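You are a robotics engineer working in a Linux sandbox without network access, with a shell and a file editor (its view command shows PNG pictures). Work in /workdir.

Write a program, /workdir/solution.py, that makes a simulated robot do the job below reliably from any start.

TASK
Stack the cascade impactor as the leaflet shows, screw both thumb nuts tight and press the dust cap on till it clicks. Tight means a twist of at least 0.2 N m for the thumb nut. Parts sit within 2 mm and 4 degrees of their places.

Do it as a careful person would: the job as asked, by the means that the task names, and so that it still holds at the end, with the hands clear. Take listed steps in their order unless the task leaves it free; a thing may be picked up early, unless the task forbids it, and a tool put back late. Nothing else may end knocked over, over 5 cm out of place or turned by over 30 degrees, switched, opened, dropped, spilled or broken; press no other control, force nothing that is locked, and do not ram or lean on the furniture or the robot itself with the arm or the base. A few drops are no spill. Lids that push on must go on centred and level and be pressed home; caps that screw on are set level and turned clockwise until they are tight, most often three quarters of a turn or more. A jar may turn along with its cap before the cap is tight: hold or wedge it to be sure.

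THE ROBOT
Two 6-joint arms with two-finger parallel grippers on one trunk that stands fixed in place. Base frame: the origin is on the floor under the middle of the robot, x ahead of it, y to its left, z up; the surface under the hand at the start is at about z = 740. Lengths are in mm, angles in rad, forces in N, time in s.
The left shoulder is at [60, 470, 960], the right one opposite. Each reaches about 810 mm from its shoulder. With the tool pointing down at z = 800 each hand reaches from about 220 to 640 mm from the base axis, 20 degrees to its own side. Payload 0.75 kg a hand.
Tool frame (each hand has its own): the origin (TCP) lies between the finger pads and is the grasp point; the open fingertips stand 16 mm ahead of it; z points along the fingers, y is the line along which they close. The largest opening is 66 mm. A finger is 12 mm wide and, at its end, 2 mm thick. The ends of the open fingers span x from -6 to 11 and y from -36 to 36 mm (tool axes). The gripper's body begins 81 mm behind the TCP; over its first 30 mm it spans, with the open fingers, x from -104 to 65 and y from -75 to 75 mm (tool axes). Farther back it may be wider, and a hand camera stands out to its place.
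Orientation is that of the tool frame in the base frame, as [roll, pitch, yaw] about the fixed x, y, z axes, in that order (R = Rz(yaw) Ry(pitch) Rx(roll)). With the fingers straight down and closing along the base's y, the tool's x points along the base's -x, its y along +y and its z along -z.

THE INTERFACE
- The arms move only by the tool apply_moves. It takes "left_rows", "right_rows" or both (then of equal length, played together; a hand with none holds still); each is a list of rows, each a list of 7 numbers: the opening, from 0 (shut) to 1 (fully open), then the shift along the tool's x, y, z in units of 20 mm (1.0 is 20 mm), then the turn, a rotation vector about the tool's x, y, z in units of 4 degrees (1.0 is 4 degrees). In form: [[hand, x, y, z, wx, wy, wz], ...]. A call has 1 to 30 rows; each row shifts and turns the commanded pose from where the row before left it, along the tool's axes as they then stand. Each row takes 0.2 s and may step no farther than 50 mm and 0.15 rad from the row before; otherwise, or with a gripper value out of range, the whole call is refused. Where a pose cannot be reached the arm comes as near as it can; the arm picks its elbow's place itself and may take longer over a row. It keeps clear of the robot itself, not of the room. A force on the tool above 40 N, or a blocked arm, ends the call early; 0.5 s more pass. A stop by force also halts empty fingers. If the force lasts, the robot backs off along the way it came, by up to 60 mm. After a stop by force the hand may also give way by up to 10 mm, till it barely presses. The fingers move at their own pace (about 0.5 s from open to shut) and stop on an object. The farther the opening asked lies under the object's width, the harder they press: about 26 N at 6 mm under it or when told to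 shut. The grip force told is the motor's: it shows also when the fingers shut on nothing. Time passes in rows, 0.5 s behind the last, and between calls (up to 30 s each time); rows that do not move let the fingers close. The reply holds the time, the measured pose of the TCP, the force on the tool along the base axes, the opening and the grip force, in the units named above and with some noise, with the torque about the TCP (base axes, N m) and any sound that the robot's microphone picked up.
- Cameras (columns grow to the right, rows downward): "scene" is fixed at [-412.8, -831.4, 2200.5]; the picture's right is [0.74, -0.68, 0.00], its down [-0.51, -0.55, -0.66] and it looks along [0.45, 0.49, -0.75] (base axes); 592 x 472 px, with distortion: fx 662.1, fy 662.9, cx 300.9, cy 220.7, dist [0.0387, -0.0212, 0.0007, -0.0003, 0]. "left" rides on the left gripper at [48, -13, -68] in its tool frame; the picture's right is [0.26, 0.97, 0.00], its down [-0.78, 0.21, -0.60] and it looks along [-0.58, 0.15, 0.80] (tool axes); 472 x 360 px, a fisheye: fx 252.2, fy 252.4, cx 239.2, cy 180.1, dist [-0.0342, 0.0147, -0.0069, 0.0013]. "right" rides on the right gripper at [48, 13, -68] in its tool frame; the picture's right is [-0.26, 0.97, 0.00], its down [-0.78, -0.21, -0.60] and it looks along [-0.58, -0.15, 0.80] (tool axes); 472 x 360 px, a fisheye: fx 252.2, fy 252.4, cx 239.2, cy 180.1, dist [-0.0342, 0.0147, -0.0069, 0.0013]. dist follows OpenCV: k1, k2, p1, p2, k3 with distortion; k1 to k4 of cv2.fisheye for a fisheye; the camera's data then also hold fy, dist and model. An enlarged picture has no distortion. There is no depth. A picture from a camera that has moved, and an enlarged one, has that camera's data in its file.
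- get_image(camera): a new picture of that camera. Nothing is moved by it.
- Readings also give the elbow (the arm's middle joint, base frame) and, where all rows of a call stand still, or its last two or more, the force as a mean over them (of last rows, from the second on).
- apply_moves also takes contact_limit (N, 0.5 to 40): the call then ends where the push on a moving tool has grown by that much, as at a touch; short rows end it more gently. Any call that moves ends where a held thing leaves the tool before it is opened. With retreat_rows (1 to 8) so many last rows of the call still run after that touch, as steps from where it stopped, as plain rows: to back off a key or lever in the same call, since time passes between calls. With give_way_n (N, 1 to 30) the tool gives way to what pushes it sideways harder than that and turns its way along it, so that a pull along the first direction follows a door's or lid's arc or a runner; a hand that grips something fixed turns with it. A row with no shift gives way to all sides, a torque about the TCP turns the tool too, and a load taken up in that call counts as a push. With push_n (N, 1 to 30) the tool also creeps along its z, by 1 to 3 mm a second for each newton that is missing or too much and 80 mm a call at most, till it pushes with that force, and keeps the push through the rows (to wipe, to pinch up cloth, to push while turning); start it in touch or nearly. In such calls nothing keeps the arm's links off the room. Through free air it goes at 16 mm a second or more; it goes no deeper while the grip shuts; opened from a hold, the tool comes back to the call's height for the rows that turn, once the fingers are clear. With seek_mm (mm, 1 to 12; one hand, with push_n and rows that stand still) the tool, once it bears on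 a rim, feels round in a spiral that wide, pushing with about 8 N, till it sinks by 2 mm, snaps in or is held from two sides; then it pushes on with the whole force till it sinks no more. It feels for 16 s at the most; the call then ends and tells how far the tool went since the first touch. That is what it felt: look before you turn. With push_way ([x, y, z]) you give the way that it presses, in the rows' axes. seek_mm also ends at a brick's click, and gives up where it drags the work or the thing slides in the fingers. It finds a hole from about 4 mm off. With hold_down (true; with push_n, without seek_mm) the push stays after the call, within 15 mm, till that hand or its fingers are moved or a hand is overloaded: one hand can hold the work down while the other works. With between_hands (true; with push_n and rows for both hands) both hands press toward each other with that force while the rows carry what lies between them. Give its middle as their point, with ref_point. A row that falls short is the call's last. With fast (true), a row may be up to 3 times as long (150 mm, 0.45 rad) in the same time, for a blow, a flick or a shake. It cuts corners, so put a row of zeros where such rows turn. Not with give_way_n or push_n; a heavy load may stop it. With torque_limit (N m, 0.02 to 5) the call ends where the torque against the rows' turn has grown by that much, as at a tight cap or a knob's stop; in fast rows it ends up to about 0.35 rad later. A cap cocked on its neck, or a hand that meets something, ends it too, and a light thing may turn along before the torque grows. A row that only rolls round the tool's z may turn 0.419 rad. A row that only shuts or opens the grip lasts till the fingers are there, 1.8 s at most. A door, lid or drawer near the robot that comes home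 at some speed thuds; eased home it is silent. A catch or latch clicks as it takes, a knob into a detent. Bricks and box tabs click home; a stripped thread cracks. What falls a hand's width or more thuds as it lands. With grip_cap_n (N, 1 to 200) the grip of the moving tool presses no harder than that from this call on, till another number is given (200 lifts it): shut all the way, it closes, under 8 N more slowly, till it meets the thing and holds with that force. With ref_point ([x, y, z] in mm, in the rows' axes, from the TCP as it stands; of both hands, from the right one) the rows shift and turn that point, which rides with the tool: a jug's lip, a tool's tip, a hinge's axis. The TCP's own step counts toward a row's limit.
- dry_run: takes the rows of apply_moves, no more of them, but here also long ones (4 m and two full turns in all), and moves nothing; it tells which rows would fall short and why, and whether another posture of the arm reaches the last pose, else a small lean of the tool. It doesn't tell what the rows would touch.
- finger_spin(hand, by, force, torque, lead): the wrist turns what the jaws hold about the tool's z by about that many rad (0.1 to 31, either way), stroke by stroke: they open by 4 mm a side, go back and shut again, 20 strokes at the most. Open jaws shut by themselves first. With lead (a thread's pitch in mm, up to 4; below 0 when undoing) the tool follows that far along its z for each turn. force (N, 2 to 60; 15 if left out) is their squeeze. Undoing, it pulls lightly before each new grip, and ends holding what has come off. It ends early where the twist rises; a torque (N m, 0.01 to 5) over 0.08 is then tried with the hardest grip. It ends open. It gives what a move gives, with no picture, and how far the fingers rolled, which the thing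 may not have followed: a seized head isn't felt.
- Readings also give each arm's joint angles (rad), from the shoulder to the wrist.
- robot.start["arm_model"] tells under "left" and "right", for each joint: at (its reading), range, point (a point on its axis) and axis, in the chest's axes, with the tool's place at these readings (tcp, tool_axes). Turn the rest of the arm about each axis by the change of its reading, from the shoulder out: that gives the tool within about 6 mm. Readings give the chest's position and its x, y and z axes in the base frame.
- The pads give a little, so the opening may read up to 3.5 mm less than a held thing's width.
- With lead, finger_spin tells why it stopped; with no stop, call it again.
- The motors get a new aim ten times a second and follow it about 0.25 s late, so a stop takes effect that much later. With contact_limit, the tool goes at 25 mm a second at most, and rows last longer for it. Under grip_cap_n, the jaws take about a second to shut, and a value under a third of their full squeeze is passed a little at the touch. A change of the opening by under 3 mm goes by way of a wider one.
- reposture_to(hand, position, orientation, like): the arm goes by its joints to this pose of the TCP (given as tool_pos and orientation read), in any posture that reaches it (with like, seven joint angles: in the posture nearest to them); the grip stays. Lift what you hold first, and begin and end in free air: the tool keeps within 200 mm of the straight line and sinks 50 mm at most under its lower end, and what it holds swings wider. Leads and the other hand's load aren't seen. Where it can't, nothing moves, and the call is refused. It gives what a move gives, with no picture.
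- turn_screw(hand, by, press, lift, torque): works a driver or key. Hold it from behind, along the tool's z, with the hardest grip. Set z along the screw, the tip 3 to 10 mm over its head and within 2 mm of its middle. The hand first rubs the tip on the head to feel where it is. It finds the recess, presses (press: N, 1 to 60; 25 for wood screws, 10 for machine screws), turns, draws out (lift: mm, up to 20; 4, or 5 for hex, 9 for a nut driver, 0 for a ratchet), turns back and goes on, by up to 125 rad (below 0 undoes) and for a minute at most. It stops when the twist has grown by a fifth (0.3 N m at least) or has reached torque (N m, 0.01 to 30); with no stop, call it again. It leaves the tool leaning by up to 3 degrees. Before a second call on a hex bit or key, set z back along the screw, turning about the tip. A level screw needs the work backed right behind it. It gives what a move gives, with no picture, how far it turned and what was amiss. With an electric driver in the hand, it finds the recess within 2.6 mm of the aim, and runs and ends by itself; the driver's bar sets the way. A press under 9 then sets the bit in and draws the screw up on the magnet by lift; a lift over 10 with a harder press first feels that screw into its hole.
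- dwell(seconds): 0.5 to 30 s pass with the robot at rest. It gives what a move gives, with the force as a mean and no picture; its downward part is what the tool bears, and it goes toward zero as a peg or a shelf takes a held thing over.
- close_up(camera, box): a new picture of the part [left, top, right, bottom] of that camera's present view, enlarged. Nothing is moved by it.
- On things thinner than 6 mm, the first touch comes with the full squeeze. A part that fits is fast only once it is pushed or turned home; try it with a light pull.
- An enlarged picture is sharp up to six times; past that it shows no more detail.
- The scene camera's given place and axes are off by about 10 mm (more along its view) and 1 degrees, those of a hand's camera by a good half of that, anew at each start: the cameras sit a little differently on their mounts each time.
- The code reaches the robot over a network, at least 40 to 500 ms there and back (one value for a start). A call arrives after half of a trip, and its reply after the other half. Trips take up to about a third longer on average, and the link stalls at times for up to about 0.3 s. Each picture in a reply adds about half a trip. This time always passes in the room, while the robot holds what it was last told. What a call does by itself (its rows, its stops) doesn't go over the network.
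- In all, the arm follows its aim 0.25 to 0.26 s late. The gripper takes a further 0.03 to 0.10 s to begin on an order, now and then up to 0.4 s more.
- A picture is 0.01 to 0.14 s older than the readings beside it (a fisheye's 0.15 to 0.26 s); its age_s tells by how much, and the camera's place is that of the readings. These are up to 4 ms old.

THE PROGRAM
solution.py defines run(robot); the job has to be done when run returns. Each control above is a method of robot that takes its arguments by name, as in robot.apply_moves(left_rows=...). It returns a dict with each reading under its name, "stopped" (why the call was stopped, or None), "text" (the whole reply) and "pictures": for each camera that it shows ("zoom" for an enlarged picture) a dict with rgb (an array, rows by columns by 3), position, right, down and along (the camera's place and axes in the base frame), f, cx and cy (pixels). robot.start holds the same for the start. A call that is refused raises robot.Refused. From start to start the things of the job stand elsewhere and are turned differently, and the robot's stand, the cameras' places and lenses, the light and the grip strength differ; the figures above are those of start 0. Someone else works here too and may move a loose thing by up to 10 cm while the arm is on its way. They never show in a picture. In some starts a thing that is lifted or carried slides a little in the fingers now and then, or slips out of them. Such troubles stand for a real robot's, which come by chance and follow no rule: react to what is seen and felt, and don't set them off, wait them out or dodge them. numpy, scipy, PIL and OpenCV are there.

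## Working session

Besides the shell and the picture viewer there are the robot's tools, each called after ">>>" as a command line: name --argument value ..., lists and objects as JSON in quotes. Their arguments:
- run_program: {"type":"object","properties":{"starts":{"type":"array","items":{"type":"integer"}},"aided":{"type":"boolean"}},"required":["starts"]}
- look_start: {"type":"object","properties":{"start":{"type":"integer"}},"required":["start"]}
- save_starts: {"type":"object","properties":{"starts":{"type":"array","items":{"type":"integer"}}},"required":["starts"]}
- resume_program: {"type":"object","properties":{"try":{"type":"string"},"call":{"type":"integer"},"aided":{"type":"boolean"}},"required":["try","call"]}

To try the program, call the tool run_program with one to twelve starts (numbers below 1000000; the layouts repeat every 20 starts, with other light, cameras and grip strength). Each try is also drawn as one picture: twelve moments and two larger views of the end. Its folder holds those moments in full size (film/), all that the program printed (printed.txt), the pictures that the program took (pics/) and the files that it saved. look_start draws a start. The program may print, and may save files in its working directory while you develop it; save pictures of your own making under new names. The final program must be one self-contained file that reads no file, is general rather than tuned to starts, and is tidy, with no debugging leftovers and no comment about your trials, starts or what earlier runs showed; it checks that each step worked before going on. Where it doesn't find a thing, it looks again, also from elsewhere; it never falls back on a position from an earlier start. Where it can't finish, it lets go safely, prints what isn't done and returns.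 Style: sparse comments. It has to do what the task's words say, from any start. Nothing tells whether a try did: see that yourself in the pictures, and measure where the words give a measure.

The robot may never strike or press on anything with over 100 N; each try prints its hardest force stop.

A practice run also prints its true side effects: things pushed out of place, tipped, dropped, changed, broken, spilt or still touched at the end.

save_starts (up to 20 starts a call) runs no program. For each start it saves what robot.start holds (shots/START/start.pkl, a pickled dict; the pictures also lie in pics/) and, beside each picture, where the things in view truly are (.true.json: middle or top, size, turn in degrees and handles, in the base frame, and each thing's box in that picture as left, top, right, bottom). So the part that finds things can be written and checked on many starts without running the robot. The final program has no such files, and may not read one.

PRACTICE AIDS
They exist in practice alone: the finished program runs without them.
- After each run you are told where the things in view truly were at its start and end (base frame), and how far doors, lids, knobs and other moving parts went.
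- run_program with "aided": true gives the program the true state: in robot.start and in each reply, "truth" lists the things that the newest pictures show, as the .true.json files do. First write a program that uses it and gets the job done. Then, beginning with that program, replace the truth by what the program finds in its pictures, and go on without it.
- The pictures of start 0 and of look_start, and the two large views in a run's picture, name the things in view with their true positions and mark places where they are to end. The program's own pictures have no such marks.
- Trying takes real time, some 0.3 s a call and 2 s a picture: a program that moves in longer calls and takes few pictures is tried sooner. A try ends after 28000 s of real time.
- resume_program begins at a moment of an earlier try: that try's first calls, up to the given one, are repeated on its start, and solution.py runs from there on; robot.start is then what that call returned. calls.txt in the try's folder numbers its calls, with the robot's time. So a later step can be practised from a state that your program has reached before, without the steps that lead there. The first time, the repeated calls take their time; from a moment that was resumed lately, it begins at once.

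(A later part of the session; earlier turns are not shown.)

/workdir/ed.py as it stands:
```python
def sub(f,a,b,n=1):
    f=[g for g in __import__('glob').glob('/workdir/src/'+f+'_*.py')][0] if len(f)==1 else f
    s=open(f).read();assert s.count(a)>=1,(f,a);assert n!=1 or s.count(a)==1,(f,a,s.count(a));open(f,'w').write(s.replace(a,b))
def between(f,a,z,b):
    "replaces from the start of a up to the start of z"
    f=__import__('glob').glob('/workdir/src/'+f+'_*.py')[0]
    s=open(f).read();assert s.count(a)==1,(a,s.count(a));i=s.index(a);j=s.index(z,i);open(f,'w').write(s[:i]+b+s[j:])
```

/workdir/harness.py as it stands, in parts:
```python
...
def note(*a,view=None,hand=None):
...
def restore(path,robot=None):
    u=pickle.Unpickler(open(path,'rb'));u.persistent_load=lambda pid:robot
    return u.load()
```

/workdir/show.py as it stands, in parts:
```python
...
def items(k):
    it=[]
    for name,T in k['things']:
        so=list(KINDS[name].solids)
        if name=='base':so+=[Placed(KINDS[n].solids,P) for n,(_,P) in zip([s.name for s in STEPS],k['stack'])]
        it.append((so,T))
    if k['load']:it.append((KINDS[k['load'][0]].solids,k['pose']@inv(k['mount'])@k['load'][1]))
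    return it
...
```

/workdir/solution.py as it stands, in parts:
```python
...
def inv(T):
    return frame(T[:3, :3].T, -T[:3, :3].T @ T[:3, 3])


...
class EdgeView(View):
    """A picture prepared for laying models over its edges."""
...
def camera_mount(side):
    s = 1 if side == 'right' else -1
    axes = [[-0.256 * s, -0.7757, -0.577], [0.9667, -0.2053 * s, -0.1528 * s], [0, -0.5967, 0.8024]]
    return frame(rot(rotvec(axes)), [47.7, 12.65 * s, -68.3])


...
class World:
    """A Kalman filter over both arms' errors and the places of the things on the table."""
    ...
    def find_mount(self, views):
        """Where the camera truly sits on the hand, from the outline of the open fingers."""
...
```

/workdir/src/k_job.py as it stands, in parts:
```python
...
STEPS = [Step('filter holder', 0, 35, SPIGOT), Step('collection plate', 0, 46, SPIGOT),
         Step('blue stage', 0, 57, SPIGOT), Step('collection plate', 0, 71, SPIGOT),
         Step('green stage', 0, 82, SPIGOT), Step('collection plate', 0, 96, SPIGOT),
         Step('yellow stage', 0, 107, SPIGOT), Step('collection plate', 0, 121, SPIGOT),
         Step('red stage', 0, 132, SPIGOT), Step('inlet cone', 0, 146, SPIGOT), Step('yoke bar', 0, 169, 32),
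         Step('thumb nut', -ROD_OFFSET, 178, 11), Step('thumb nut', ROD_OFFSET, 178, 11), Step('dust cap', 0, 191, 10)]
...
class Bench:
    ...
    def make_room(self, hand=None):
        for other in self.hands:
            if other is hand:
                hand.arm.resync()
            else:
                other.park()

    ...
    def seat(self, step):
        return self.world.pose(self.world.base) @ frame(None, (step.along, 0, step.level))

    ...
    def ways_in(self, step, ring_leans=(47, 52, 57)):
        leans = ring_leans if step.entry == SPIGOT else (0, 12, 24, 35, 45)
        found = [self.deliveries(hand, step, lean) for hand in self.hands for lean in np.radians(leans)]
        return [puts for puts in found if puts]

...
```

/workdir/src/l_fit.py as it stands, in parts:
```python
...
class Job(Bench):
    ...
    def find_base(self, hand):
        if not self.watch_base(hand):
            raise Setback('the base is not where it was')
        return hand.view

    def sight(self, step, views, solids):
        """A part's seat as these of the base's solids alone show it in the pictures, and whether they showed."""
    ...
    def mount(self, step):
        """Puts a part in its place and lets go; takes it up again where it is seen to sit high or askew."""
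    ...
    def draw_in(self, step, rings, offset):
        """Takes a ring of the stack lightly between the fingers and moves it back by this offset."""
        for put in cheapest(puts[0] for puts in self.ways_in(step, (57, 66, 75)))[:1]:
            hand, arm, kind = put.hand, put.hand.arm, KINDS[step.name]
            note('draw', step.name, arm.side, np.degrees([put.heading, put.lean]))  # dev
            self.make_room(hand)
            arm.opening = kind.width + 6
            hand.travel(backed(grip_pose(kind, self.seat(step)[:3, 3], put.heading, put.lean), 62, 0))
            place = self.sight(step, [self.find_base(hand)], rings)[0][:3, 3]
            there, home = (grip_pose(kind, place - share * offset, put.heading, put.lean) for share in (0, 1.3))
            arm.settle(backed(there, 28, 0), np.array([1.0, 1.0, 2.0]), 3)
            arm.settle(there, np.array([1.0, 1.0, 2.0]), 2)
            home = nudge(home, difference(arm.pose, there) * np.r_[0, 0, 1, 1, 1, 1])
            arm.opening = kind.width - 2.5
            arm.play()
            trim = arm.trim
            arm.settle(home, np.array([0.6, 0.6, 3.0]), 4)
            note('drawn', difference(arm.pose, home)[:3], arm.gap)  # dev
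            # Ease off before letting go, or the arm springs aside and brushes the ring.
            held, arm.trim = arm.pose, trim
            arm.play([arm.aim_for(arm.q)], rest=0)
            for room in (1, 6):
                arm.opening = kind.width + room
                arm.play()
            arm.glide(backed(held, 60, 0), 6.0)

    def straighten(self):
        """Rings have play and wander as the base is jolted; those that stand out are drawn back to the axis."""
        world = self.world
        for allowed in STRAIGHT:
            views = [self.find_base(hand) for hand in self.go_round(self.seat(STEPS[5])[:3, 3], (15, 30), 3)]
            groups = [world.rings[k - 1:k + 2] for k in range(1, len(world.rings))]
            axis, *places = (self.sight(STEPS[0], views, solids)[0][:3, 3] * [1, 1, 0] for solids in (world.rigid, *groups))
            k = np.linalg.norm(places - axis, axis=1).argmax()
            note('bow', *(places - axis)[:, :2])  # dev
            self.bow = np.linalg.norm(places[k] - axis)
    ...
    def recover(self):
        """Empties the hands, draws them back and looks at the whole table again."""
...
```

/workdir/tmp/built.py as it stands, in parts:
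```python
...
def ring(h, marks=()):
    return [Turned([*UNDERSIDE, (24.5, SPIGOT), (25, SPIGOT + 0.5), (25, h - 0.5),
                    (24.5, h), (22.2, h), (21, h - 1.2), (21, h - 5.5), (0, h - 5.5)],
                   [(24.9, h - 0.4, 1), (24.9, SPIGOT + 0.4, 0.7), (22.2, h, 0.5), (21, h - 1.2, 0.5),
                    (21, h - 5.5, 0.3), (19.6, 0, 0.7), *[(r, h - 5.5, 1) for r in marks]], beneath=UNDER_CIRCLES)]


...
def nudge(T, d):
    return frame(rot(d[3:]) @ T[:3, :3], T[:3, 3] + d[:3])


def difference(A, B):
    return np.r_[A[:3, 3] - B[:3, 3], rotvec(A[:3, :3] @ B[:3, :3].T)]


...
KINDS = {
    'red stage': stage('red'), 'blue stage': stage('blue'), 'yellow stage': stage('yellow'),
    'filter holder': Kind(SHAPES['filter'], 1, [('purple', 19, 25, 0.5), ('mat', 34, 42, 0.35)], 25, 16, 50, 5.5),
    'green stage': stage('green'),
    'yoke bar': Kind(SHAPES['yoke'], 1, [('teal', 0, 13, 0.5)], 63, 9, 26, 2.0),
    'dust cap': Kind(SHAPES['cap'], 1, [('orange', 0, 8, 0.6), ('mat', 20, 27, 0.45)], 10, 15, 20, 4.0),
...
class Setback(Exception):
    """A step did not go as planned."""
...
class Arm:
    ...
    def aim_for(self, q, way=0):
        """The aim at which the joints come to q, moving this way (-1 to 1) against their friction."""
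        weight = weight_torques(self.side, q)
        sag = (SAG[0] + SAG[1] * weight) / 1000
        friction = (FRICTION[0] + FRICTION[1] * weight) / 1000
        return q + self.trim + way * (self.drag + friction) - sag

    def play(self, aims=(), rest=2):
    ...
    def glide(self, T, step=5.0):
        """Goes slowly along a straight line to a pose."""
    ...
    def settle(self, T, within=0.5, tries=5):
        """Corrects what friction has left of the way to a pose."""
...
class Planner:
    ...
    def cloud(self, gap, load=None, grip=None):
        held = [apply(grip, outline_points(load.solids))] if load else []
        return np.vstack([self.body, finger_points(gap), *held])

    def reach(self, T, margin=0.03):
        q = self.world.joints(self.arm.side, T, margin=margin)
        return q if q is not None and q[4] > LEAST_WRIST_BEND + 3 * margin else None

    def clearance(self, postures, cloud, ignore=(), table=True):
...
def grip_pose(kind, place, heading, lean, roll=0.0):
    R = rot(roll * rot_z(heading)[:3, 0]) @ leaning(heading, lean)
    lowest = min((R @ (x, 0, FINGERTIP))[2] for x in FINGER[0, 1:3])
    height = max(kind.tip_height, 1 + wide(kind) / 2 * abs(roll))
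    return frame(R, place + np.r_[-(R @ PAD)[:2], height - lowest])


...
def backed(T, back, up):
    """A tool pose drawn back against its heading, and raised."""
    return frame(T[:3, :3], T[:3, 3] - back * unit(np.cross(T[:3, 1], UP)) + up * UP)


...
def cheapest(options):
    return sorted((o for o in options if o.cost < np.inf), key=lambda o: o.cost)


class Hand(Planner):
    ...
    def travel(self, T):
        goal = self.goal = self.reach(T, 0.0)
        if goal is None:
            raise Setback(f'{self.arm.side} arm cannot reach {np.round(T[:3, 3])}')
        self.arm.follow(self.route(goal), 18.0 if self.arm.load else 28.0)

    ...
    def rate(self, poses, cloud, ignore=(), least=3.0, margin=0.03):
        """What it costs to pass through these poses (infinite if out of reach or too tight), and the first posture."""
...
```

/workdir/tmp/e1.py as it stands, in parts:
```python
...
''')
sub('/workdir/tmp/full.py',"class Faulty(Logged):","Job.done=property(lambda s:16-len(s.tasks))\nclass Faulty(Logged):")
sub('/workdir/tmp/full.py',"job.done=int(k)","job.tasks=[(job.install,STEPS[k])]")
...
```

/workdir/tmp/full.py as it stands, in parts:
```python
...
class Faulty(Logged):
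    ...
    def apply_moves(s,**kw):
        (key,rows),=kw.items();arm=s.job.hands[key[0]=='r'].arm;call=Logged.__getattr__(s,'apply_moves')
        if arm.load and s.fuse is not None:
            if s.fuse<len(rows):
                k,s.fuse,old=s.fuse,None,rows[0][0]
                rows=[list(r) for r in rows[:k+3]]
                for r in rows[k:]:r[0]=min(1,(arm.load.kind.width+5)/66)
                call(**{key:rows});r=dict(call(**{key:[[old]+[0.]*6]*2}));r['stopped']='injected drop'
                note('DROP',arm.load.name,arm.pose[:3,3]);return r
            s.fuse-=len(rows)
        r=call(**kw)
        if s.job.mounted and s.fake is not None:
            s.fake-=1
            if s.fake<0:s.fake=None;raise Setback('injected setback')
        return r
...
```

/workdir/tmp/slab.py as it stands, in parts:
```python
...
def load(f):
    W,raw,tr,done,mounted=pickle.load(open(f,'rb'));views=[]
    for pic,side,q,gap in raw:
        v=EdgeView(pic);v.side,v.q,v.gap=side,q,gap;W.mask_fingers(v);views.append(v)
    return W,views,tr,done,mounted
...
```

View /workdir/tmp/a.png

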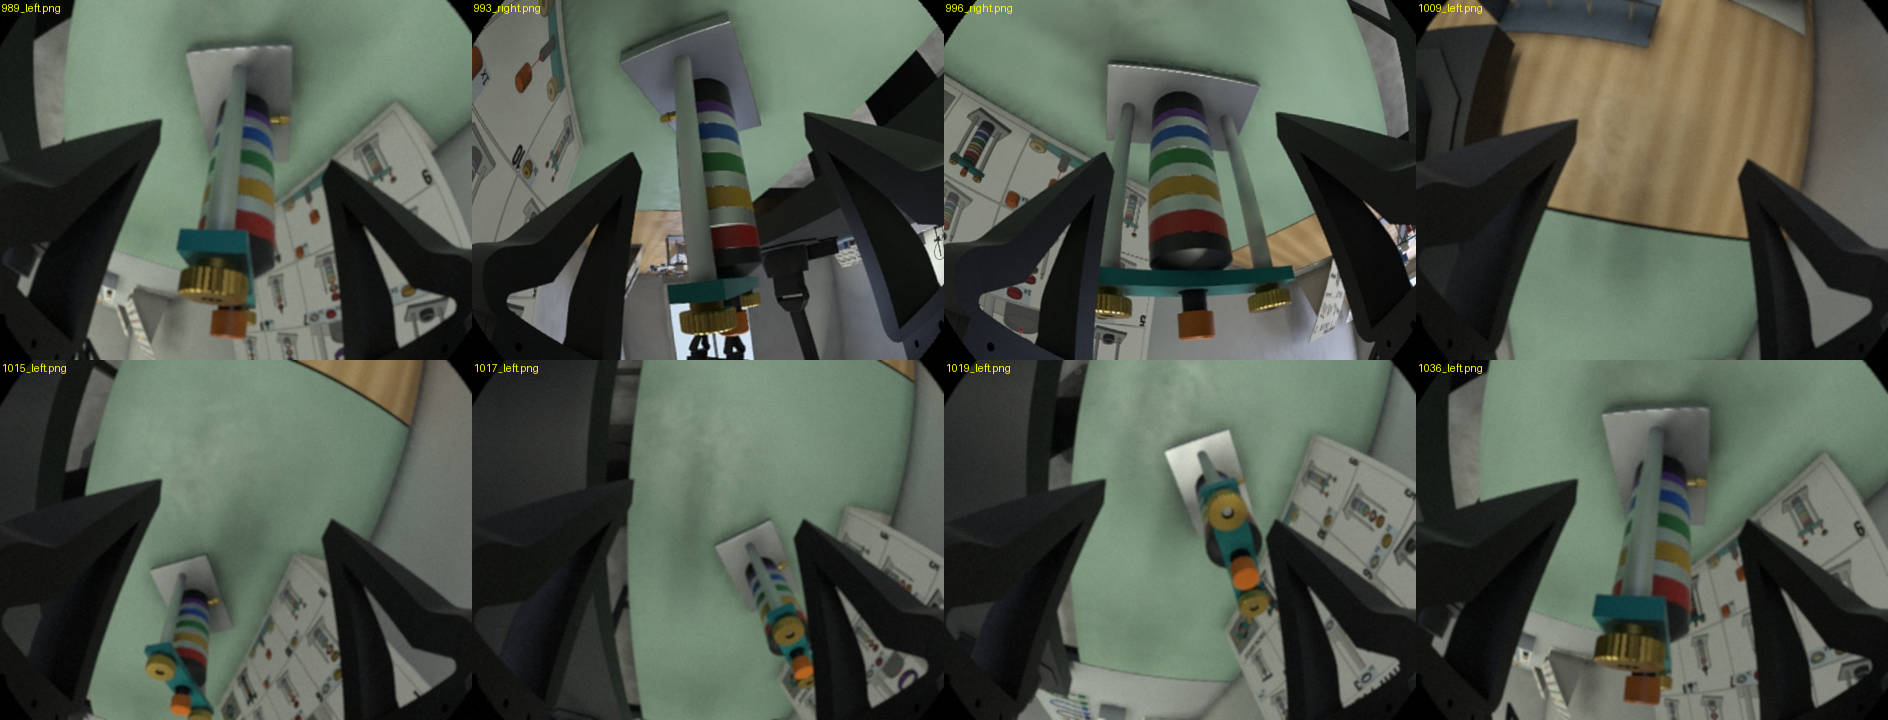

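```bash
cd /workdir && export OMP_NUM_THREADS=1 && cat src/c_kin.py; python - <<'E'
import re
L=[l.split() for l in open('runs/028_start74/calls.txt')]
print(';'.join(f'{l[0]} {l[1]} {l[3][:3]}' for l in L[925:948]))
E
python mont.py tmp/a.png 2 1.6 start0/pics/000_scene.png runs/028_start74/film/10_2012s.png
```

```text
from a_geom import *

UPPER_ARM, FOREARM, HAND_LENGTH = np.array([59.5, 0.0, 300.0]), 300.0, 199.8
Q_LOW = np.array([-3.05, -1.81, 0.035, -3.05, -1.83, -3.05])
Q_HIGH = np.array([3.05, 1.22, 3.10, 3.05, 2.19, 3.05])
SHOULDER = {'left': np.array([60.0, 470.0, 960.0]), 'right': np.array([60.0, -470.0, 960.0])}


def rot_y(a):
    c, s = np.cos(a), np.sin(a)
    return np.array([[c, 0, s], [0, 1, 0], [-s, 0, c]])


def rot_z(a):
    c, s = np.cos(a), np.sin(a)
    return np.array([[c, -s, 0], [s, c, 0], [0, 0, 1]])


def leaning(heading, lean):
    """Tool axes with the fingers pointing `lean` off straight down, toward `heading`."""
    return rot_z(heading) @ rot_y(np.pi - lean)


def forward(side, q):
    R = rot_z(q[0]) @ rot_y(q[1])
    elbow = SHOULDER[side] + R @ UPPER_ARM
    R = R @ rot_y(q[2])
    wrist = elbow + FOREARM * R[:, 2]
    R = R @ rot_z(q[3]) @ rot_y(q[4]) @ rot_z(q[5])
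    return frame(R, wrist + HAND_LENGTH * R[:, 2])


def elbow_of(side, q):
    return SHOULDER[side] + rot_z(q[0]) @ rot_y(q[1]) @ UPPER_ARM


def inverse(side, T, near=None, margin=0.0):
    """Joint angles for a tool pose (nearest to `near` if given), or None if out of reach."""
    w = T[:3, 3] - HAND_LENGTH * T[:3, 2] - SHOULDER[side]
    d, upper = np.linalg.norm(w), np.linalg.norm(UPPER_ARM)
    if not 120 < d < upper + FOREARM - 0.5 - 100 * margin:
        return None
    line = np.arctan2(np.hypot(w[0], w[1]), w[2])
    q0 = np.arctan2(w[1], w[0])
    q1 = line - np.arccos((upper**2 + d**2 - FOREARM**2) / (2 * upper * d)) - np.arctan2(UPPER_ARM[0], UPPER_ARM[2])
    pitch = line + np.arccos((FOREARM**2 + d**2 - upper**2) / (2 * FOREARM * d))
    M = (rot_z(q0) @ rot_y(pitch)).T @ T[:3, :3]
    q = np.array([q0, q1, pitch - q1, np.arctan2(M[1, 2], M[0, 2]),
                  np.arccos(np.clip(M[2, 2], -1, 1)), np.arctan2(M[2, 1], -M[2, 0])])
    options = [q]
    if near is not None:
        options.append(q * [1, 1, 1, 1, -1, 1] - np.pi * np.sign(q) * [0, 0, 0, 1, 0, 1])
        options = [min(options, key=lambda o: np.abs(o - near).sum())]
    q = options[0]
    return q if np.all(q > Q_LOW + margin) and np.all(q < Q_HIGH - margin) else None


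def joint_axes(side, q):
    """Each joint's axis and a point on it."""
    R = rot_z(q[0]) @ rot_y(q[1] + q[2])
    elbow = elbow_of(side, q)
    wrist = elbow + FOREARM * R[:, 2]
    W = R @ rot_z(q[3]) @ rot_y(q[4])
    return (np.array([UP, R[:, 1], R[:, 1], R[:, 2], W[:, 1], W[:, 2]]),
            np.array([SHOULDER[side], SHOULDER[side], elbow, wrist, wrist, wrist]))
926 1968.5 rep;927 1974.9 app;928 1975.1 get;929 1976.5 rep;930 1980.9 app;931 1981.1 get;932 1983.7 rep;933 1989.4 app;934 1996.6 app;935 1997.6 app;936 2001.5 app;937 2002.6 app;938 2009.3 app;939 2010.4 app;940 2011.4 rep;941 2012.3 rep;942 2016.0 app;943 2016.1 get;944 2019.3 app;945 2019.5 get;946 2023.0 app;947 2023.2 get;948 2027.2 app
```

View /workdir/tmp/a.png

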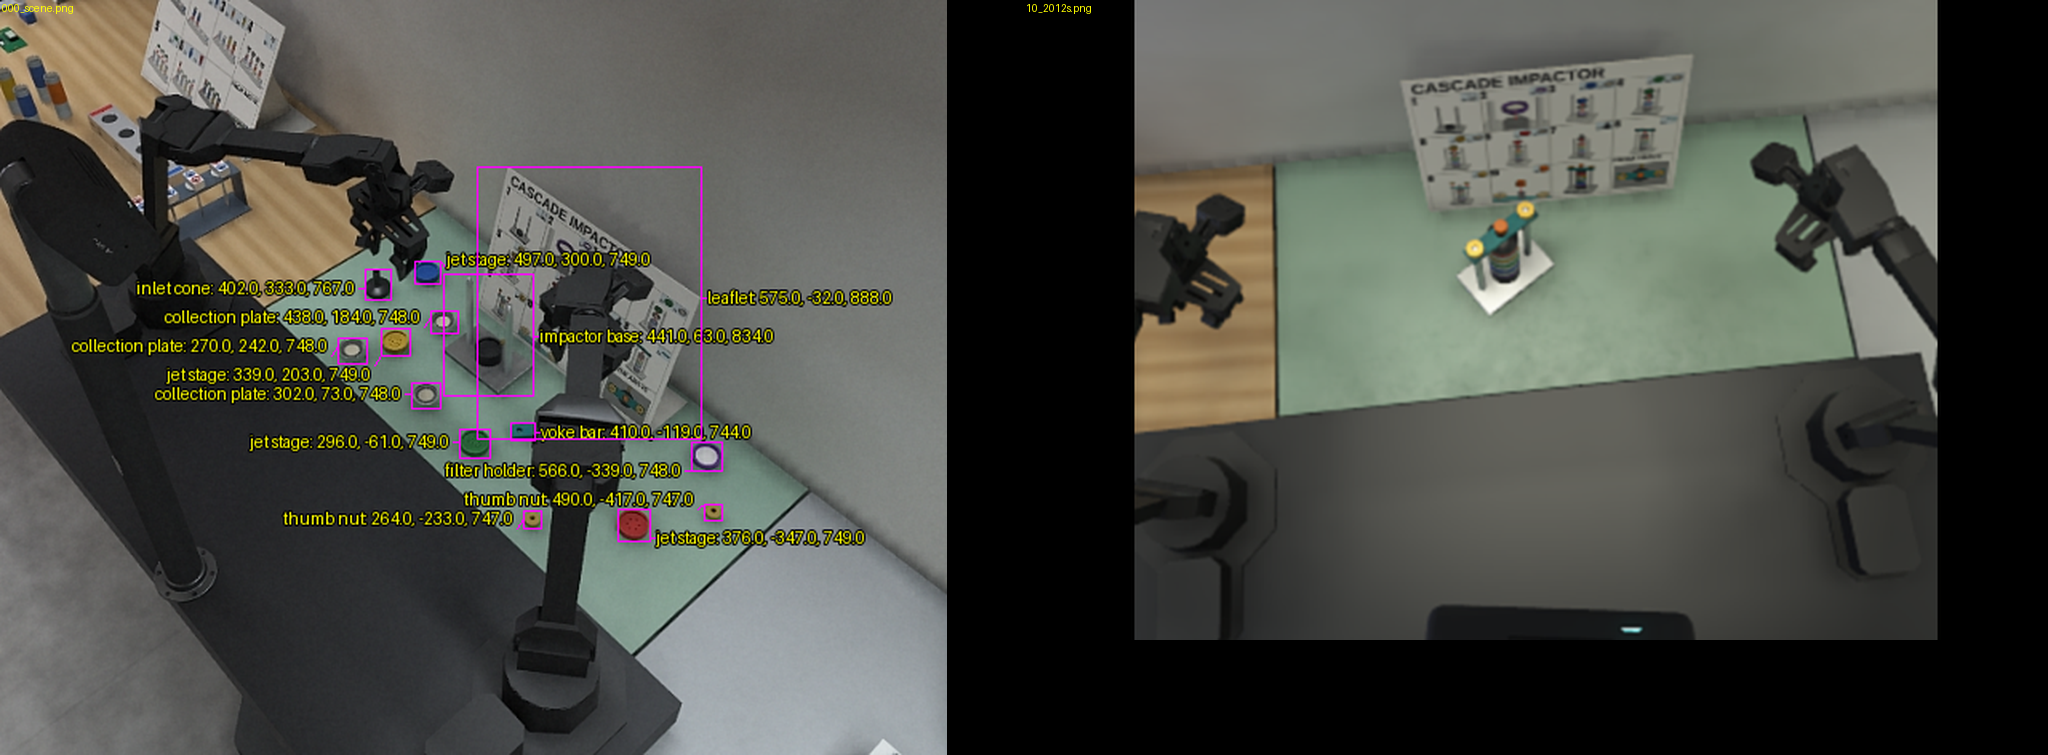

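```bash
cd /workdir && export OMP_NUM_THREADS=1 && cat > tmp/e2.py <<'E'
import sys;sys.path[:0]=['/workdir']
from ed import *
between('l',"    def draw_in(self, step, rings, offset):","    def straighten(self):",'''    def ring_grasp(self, wanted):
        """The ring nearest to the wanted one that a hand can get at, and the grasp."""
        for k in sorted(range(2, 9), key=lambda k: abs(k - wanted)):
            step, found = STEPS[k], []
            kind = KINDS[step.name]
            for put in itertools.chain(*self.ways_in(step, (57, 66, 75))):
                G = grip_pose(kind, self.seat(step)[:3, 3], put.heading, put.lean)
                cost = put.hand.rate([backed(G, 62, -3), backed(G, 28, 0)], put.hand.cloud(kind.width + 6))[0]
                found.append(put._replace(cost=put.cost + cost))
            if cheapest(found):
                return k, cheapest(found)[0]
        raise Setback('no hand can get at the rings')

    def draw_in(self, wanted, offsets):
        """Takes a ring of the stack lightly between the fingers and moves it back by its offset."""
        k, put = self.ring_grasp(wanted)
        hand, arm, step, kind = put.hand, put.hand.arm, STEPS[k], KINDS[STEPS[k].name]
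        note('draw', step.name, arm.side, np.degrees([put.heading, put.lean]), k, wanted)  # dev
        self.make_room(hand)
        arm.opening = kind.width + 6
        hand.travel(backed(grip_pose(kind, self.seat(step)[:3, 3], put.heading, put.lean), 62, 0))
        place = self.sight(step, [self.find_base(hand)], self.world.rings[k - 1:k + 2])[0][:3, 3]
        there, home = (grip_pose(kind, place - share * offsets[k], put.heading, put.lean) for share in (0, 1.3))
        arm.settle(backed(there, 28, 0), np.array([1.0, 1.0, 2.0]), 3)
        arm.settle(there, np.array([1.0, 1.0, 2.0]), 2)
        home, trim = nudge(home, difference(arm.pose, there) * np.r_[0, 0, 1, 1, 1, 1]), arm.trim
        arm.opening = kind.width - 2.5
        arm.play()
        arm.settle(home, np.array([0.6, 0.6, 3.0]), 4)
        note('drawn', difference(arm.pose, home)[:3], arm.gap)  # dev
        # Ease off before letting go, or the arm springs aside and brushes the ring.
        held, arm.trim = arm.pose, trim
        arm.play([arm.aim_for(arm.q)], rest=0)
        for room in (1, 6):
            arm.opening = kind.width + room
            arm.play()
        note('let go', difference(arm.pose, held)[:3])  # dev
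        arm.glide(backed(held, 60, 0), 6.0)
        note('out', difference(arm.pose, backed(held, 60, 0))[:3])  # dev

''')
between('l',"            groups = [world.rings[k - 1:k + 2]","    def recover(self):",'''            axis, offsets = self.sight(STEPS[0], views, world.rigid)[0], {}
            for k in range(1, len(world.rings)):
                offsets[k] = (self.sight(STEPS[0], views, world.rings[k - 1:k + 2])[0] - axis)[:3, 3] * [1, 1, 0]
            note('bow', *(offset[:2] for offset in offsets.values()))  # dev
            self.bow, worst = max((np.linalg.norm(offset), k) for k, offset in offsets.items())
            if self.bow < allowed:
                return
            self.draw_in(worst, offsets)

''')
E
python tmp/e2.py; python build.py; cat > tmp/fs.py <<'E'
import sys,glob;sys.path[:0]=['/workdir/src','/workdir']
from harness import *
from l_fit import *
np.set_printoptions(precision=1,suppress=True,linewidth=200)
for f in sorted(glob.glob('runs/02[4579]_start*/state_14_*'),reverse=True)[:34]:
  try:job=restore(f)
  except Exception as e:print(f,e);continue
  world=job.world;o=[]
  def cl(step,put):
    T=backed(grip_pose(KINDS[step.name], job.seat(step)[:3, 3], put.heading, put.lean), 62, 0)
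    q=put.hand.reach(T,0)
    return f'{put.hand.arm.side[0]}{np.degrees(put.lean):.0f}:'+('X' if q is None else f'{put.hand.clearance([q],put.hand.cloud(56)):.0f}')
  for k in ((3,4,5,8) if '74' in f else (3,8)):
    old=cheapest(puts[0] for puts in job.ways_in(STEPS[k], (57, 66, 75)))
    try:j,put=job.ring_grasp(k);new=f'{j}{cl(STEPS[j],put)}'
    except Setback:new='NONE'
    o.append(f'{k}[{cl(STEPS[k],old[0]) if old else "-"} > {new}]')
  print(f[5:16],*o,flush=True)
E
timeout 550 python tmp/fs.py
```

```text
unused: []
2193 lines; long: []
029_start74 3[l75:-4 > 3l66:27] 4[l75:8 > 4l66:37] 5[l75:21 > 5l75:21] 8[- > 7l75:37]
029_start73 3[l75:-4 > 3l66:28] 8[- > 7l75:37]
029_start71 3[l75:-4 > 3l66:26] 8[- > 7l75:37]
029_start68 3[r75:6 > 3r66:37] 8[- > 7r75:37]
027_start59 3[l75:-4 > 3l66:28] 8[- > 7l75:37]
027_start58 3[r75:37 > 3r75:37] 8[- > 7r75:37]
027_start55 3[l75:-2 > 3r66:32] 8[- > 7l75:37]
027_start50 3[l75:2 > 3r66:34] 8[- > 7l75:37]
027_start47 3[l75:22 > 3l75:22] 8[- > 7l75:22]
027_start46 3[l75:17 > 3l75:30] 8[- > 7l75:37]
027_start45 3[r75:35 > 3r75:35] 8[- > 7r75:37]
027_start44 3[r75:22 > 3r75:22] 8[- > 7r75:37]
027_start42 3[l75:37 > 3l75:37] 8[- > 7l75:37]
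027_start41 3[l75:14 > 3l75:26] 8[- > 7l75:27]
027_start40 3[r75:-4 > 3r66:27] 8[- > 7r75:37]
025_start37 3[l75:5 > 3l66:37] 8[- > 7l75:37]
025_start32 3[l75:22 > 3l75:22] 8[- > 7l75:21]
025_start29 3[l66:26 > 3l66:26] 8[- > 7l75:37]
025_start28 3[l75:-4 > 3l66:27] 8[- > 7l75:37]
025_start23 3[l75:-4 > 3r66:27] 8[- > 7l75:37]
025_start16 3[r75:18 > 3r75:29] 8[- > 7r75:31]
025_start14 3[l75:-4 > 3l66:27] 8[- > 7l75:37]
025_start13 3[l75:-4 > 3l66:27] 8[- > 7l75:37]
025_start11 3[l75:-4 > 3l66:26] 8[- > 7l75:37]
024_start7/ 3[l75:19 > 3r75:20] 8[- > 7l75:18]
024_start5/ 3[r75:34 > 3r75:36] 8[- > 7r75:37]
024_start3/ 3[l75:-4 > 3r66:27] 8[- > 7r75:37]
024_start2/ 3[l75:37 > 3l75:37] 8[- > 7r75:17]
024_start19 3[r75:-1 > 3l66:30] 8[- > 7l75:37]
024_start18 3[r75:37 > 3r75:37] 8[- > 7r75:37]
024_start15 3[l75:-0 > 3l66:33] 8[- > 7l75:37]
024_start10 3[r75:3 > 3l66:34] 8[- > 7l75:37]
```

```bash
cd /workdir && export OMP_NUM_THREADS=1 && cat > tmp/e3.py <<'E'
import sys;sys.path[:0]=['/workdir']
from ed import *
sub('l',"def draw_in(self, wanted, offsets):","def draw_in(self, wanted, offset):")
sub('l',"moves it back by its offset.","moves it back by this offset.")
sub('l',"share * offsets[k]","share * offset")
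sub('l',"self.draw_in(worst, offsets)","self.draw_in(worst, offsets[worst])")
between('l',"        arm.settle(there, np.array([1.0, 1.0, 2.0]), 2)","    def straighten(self):",'''        trim = arm.trim
        try:
            arm.settle(there, np.array([1.0, 1.0, 2.0]), 2)
            home = nudge(home, difference(arm.pose, there) * np.r_[0, 0, 1, 1, 1, 1])
            arm.opening = kind.width - 2.5
            arm.play()
            arm.settle(home, np.array([0.6, 0.6, 3.0]), 4)
            note('drawn', difference(arm.pose, home)[:3], arm.gap)  # dev
        finally:
            # Ease off before letting go, or the arm springs aside and brushes the ring.
            held, arm.trim = arm.pose, trim
            arm.play([arm.aim_for(arm.q)], rest=0)
            for room in (1, 6):
                arm.opening = kind.width + room
                arm.play()
            note('let go', difference(arm.pose, held)[:3])  # dev
            arm.glide(backed(held, 60, 0), 6.0)
            note('out', difference(arm.pose, backed(held, 60, 0))[:3])  # dev

''')
sub('/workdir/tmp/full.py',"if s.job.mounted and s.fake is not None:","if s.job.done==13 and not hasattr(s,'_t'):s._t=1;s.fake=75\n        if (s.job.mounted or s.job.done in(13,14)) and s.fake is not None:")
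E
python tmp/e3.py; python build.py; diff tmp/mock.py tmp/mock2.py; timeout 400 python tmp/mock2.py 14 | cut -c1-300; python - <<'E'
import sys,pickle;sys.path[:0]=['/workdir/src','/workdir']
from l_fit import *
D=pickle.load(open('tmp/mnt.pkl','rb'))
for key in [('029_start68','left'),('029_start68','right')]:
    vs=[]
    for p,g in D[key]:
        v=EdgeView(p);v.side,v.gap=key[1],g;vs.append(v)
    W=World();W.find_mount(vs);print((camera_mount(key[1])@inv(W.mount[key[1]]))[:3,3])
E
rm -rf src_030; cp -r src src_030; cp tmp/full.py solution.py
```

```text
unused: []
2196 lines; long: []
40a41,53
> 
> Hand.between_fingers=lambda s,t,e:e
> sd=Hand.release
> def rel(s):
>     s.arm.load.true=s.arm.pose@s.arm.grip;sd(s)
> Hand.release=rel
> def look(s,*f):
>     s.view=V();s.sees_load=True;s.arm.robot.pics+=1;return not any(t.doubtful for t in f)
> Hand.look=look
> def exam(s,v,t,p):
>     T=t.true;a=tilt(T);a=a if getattr(t,'keep',0) else 2.0 if 'cone' in t.name and a>.8 else np.pi/2*round(a/(np.pi/2));t.keep=0
>     t.lay(a);s.put(t,frame(rot_z(np.arctan2(T[1,2],T[0,2])),apply(T,t.waist)),2);t.doubtful=False;LOG.append(('v',len(v)));return True
> World.examine=exam;World.traces=lambda s,t:[apply(t.true,t.waist)*[1,1,0]+755*UP]
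42,45c55
<     job=make(k%20);R=job.robot=Robot(job);W=job.world;t0=time.time();LOG.clear();g=np.random.default_rng(k)
<     if k>=20:
<         W.x[:56]=g.normal(size=56)*np.tile(ARM_ERRORS,2)*.6;W.leaflet[:2,3]+=g.normal(size=2)*3
<     b0=W.x[W.base.slot].copy()
---
>     job=make(k%20);R=job.robot=Robot(job);W=job.world;g=np.random.default_rng(k)
47c57,63
<     print(k,end=' ');job.work();print('done',job.done,'t',round(R.t),'pics',R.pics,'cpu',round(time.time()-t0),'picks',sum(a[0]=='==' for a in LOG),'sights',sum(a[0]=='sight' for a in LOG),(W.x[W.base.slot]-b0).round(1),flush=True)
---
>     for n,tip in ((11,180),(11,47),(2,90),(13,180),(13,90),(1,165),(9,115),(4,16),(10,12)):
>         step=STEPS[n];thing=W.named(step.name)[0];t0=time.time();LOG.clear();x=W.x.copy()
>         thing.true=W.pose(thing)@frame(rot_z(g.uniform(0,6)*(n!=10))@rot_y(np.radians(tip)));thing.keep=thing.doubtful=True
>         try:job.put_aside(job.fetch(step).hand)
>         except Setback as e:print('SETBACK',e,W.x[thing.slot].round());[setattr(h.arm,'load',None) for h in job.hands]
>         thing.lay(0.);thing.loose,thing.doubtful=True,False;job.make_room();W.x=x
>         print(k,step.name,tip,'cpu',round(time.time()-t0),[a[1] for a in LOG if a[0]=='v'],[(a[2][0],round(a[3][0]),a[4][:4].round().astype(int).tolist()) for a in LOG if a[0]=='=='],flush=True)
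14 thumb nut 180 cpu 13 [4, 4, 4] [('r', 6, [314, 90, 53, 0]), ('l', 6, [100, 320, 53, 0]), ('l', 1, [187, 294, 0, 0])]
14 thumb nut 47 cpu 13 [4, 4, 4] [('r', 2, [-178, 120, 32, 0]), ('l', 1, [268, -56, 0, 0])]
14 blue stage 90 cpu 3 [4, 4] [('r', 3, [90, 310, -37, 0]), ('r', 7, [268, 34, 57, 0])]
14 dust cap 180 cpu 9 [4, 4, 4] [('r', 3, [442, 270, -37, 0]), ('r', 2, [90, 300, 53, 0]), ('r', 3, [330, 34, 24, 0])]
14 dust cap 90 cpu 12 [4, 4, 4] [('r', 6, [236, 315, 8, 0]), ('r', 4, [325, 290, -37, 0]), ('r', 2, [351, 34, 24, 0])]
14 collection plate 165 cpu 8 [4, 4, 4] [('l', 5, [87, 45, 38, 0]), ('l', 2, [225, 30, -37, 0]), ('r', 4, [352, 34, 57, 0])]
14 inlet cone 115 cpu 4 [4, 4] [('l', 2, [41, 270, -37, 0]), ('l', 4, [230, -131, 47, 0])]
14 green stage 16 cpu 5 [4, 4] [('l', 0, [296, 310, -30, 0]), ('l', 7, [89, 34, 47, 0])]
SETBACK no way to bring the yoke bar to its place [ 320. -360.    2.]
14 yoke bar 12 cpu 5 [4, 4] [('r', 1, [90, 0, -26, 0])]
[0.82221221 9.67098276 0.50384554]
[-10.08100169  -3.77485645   7.4918203 ]
```

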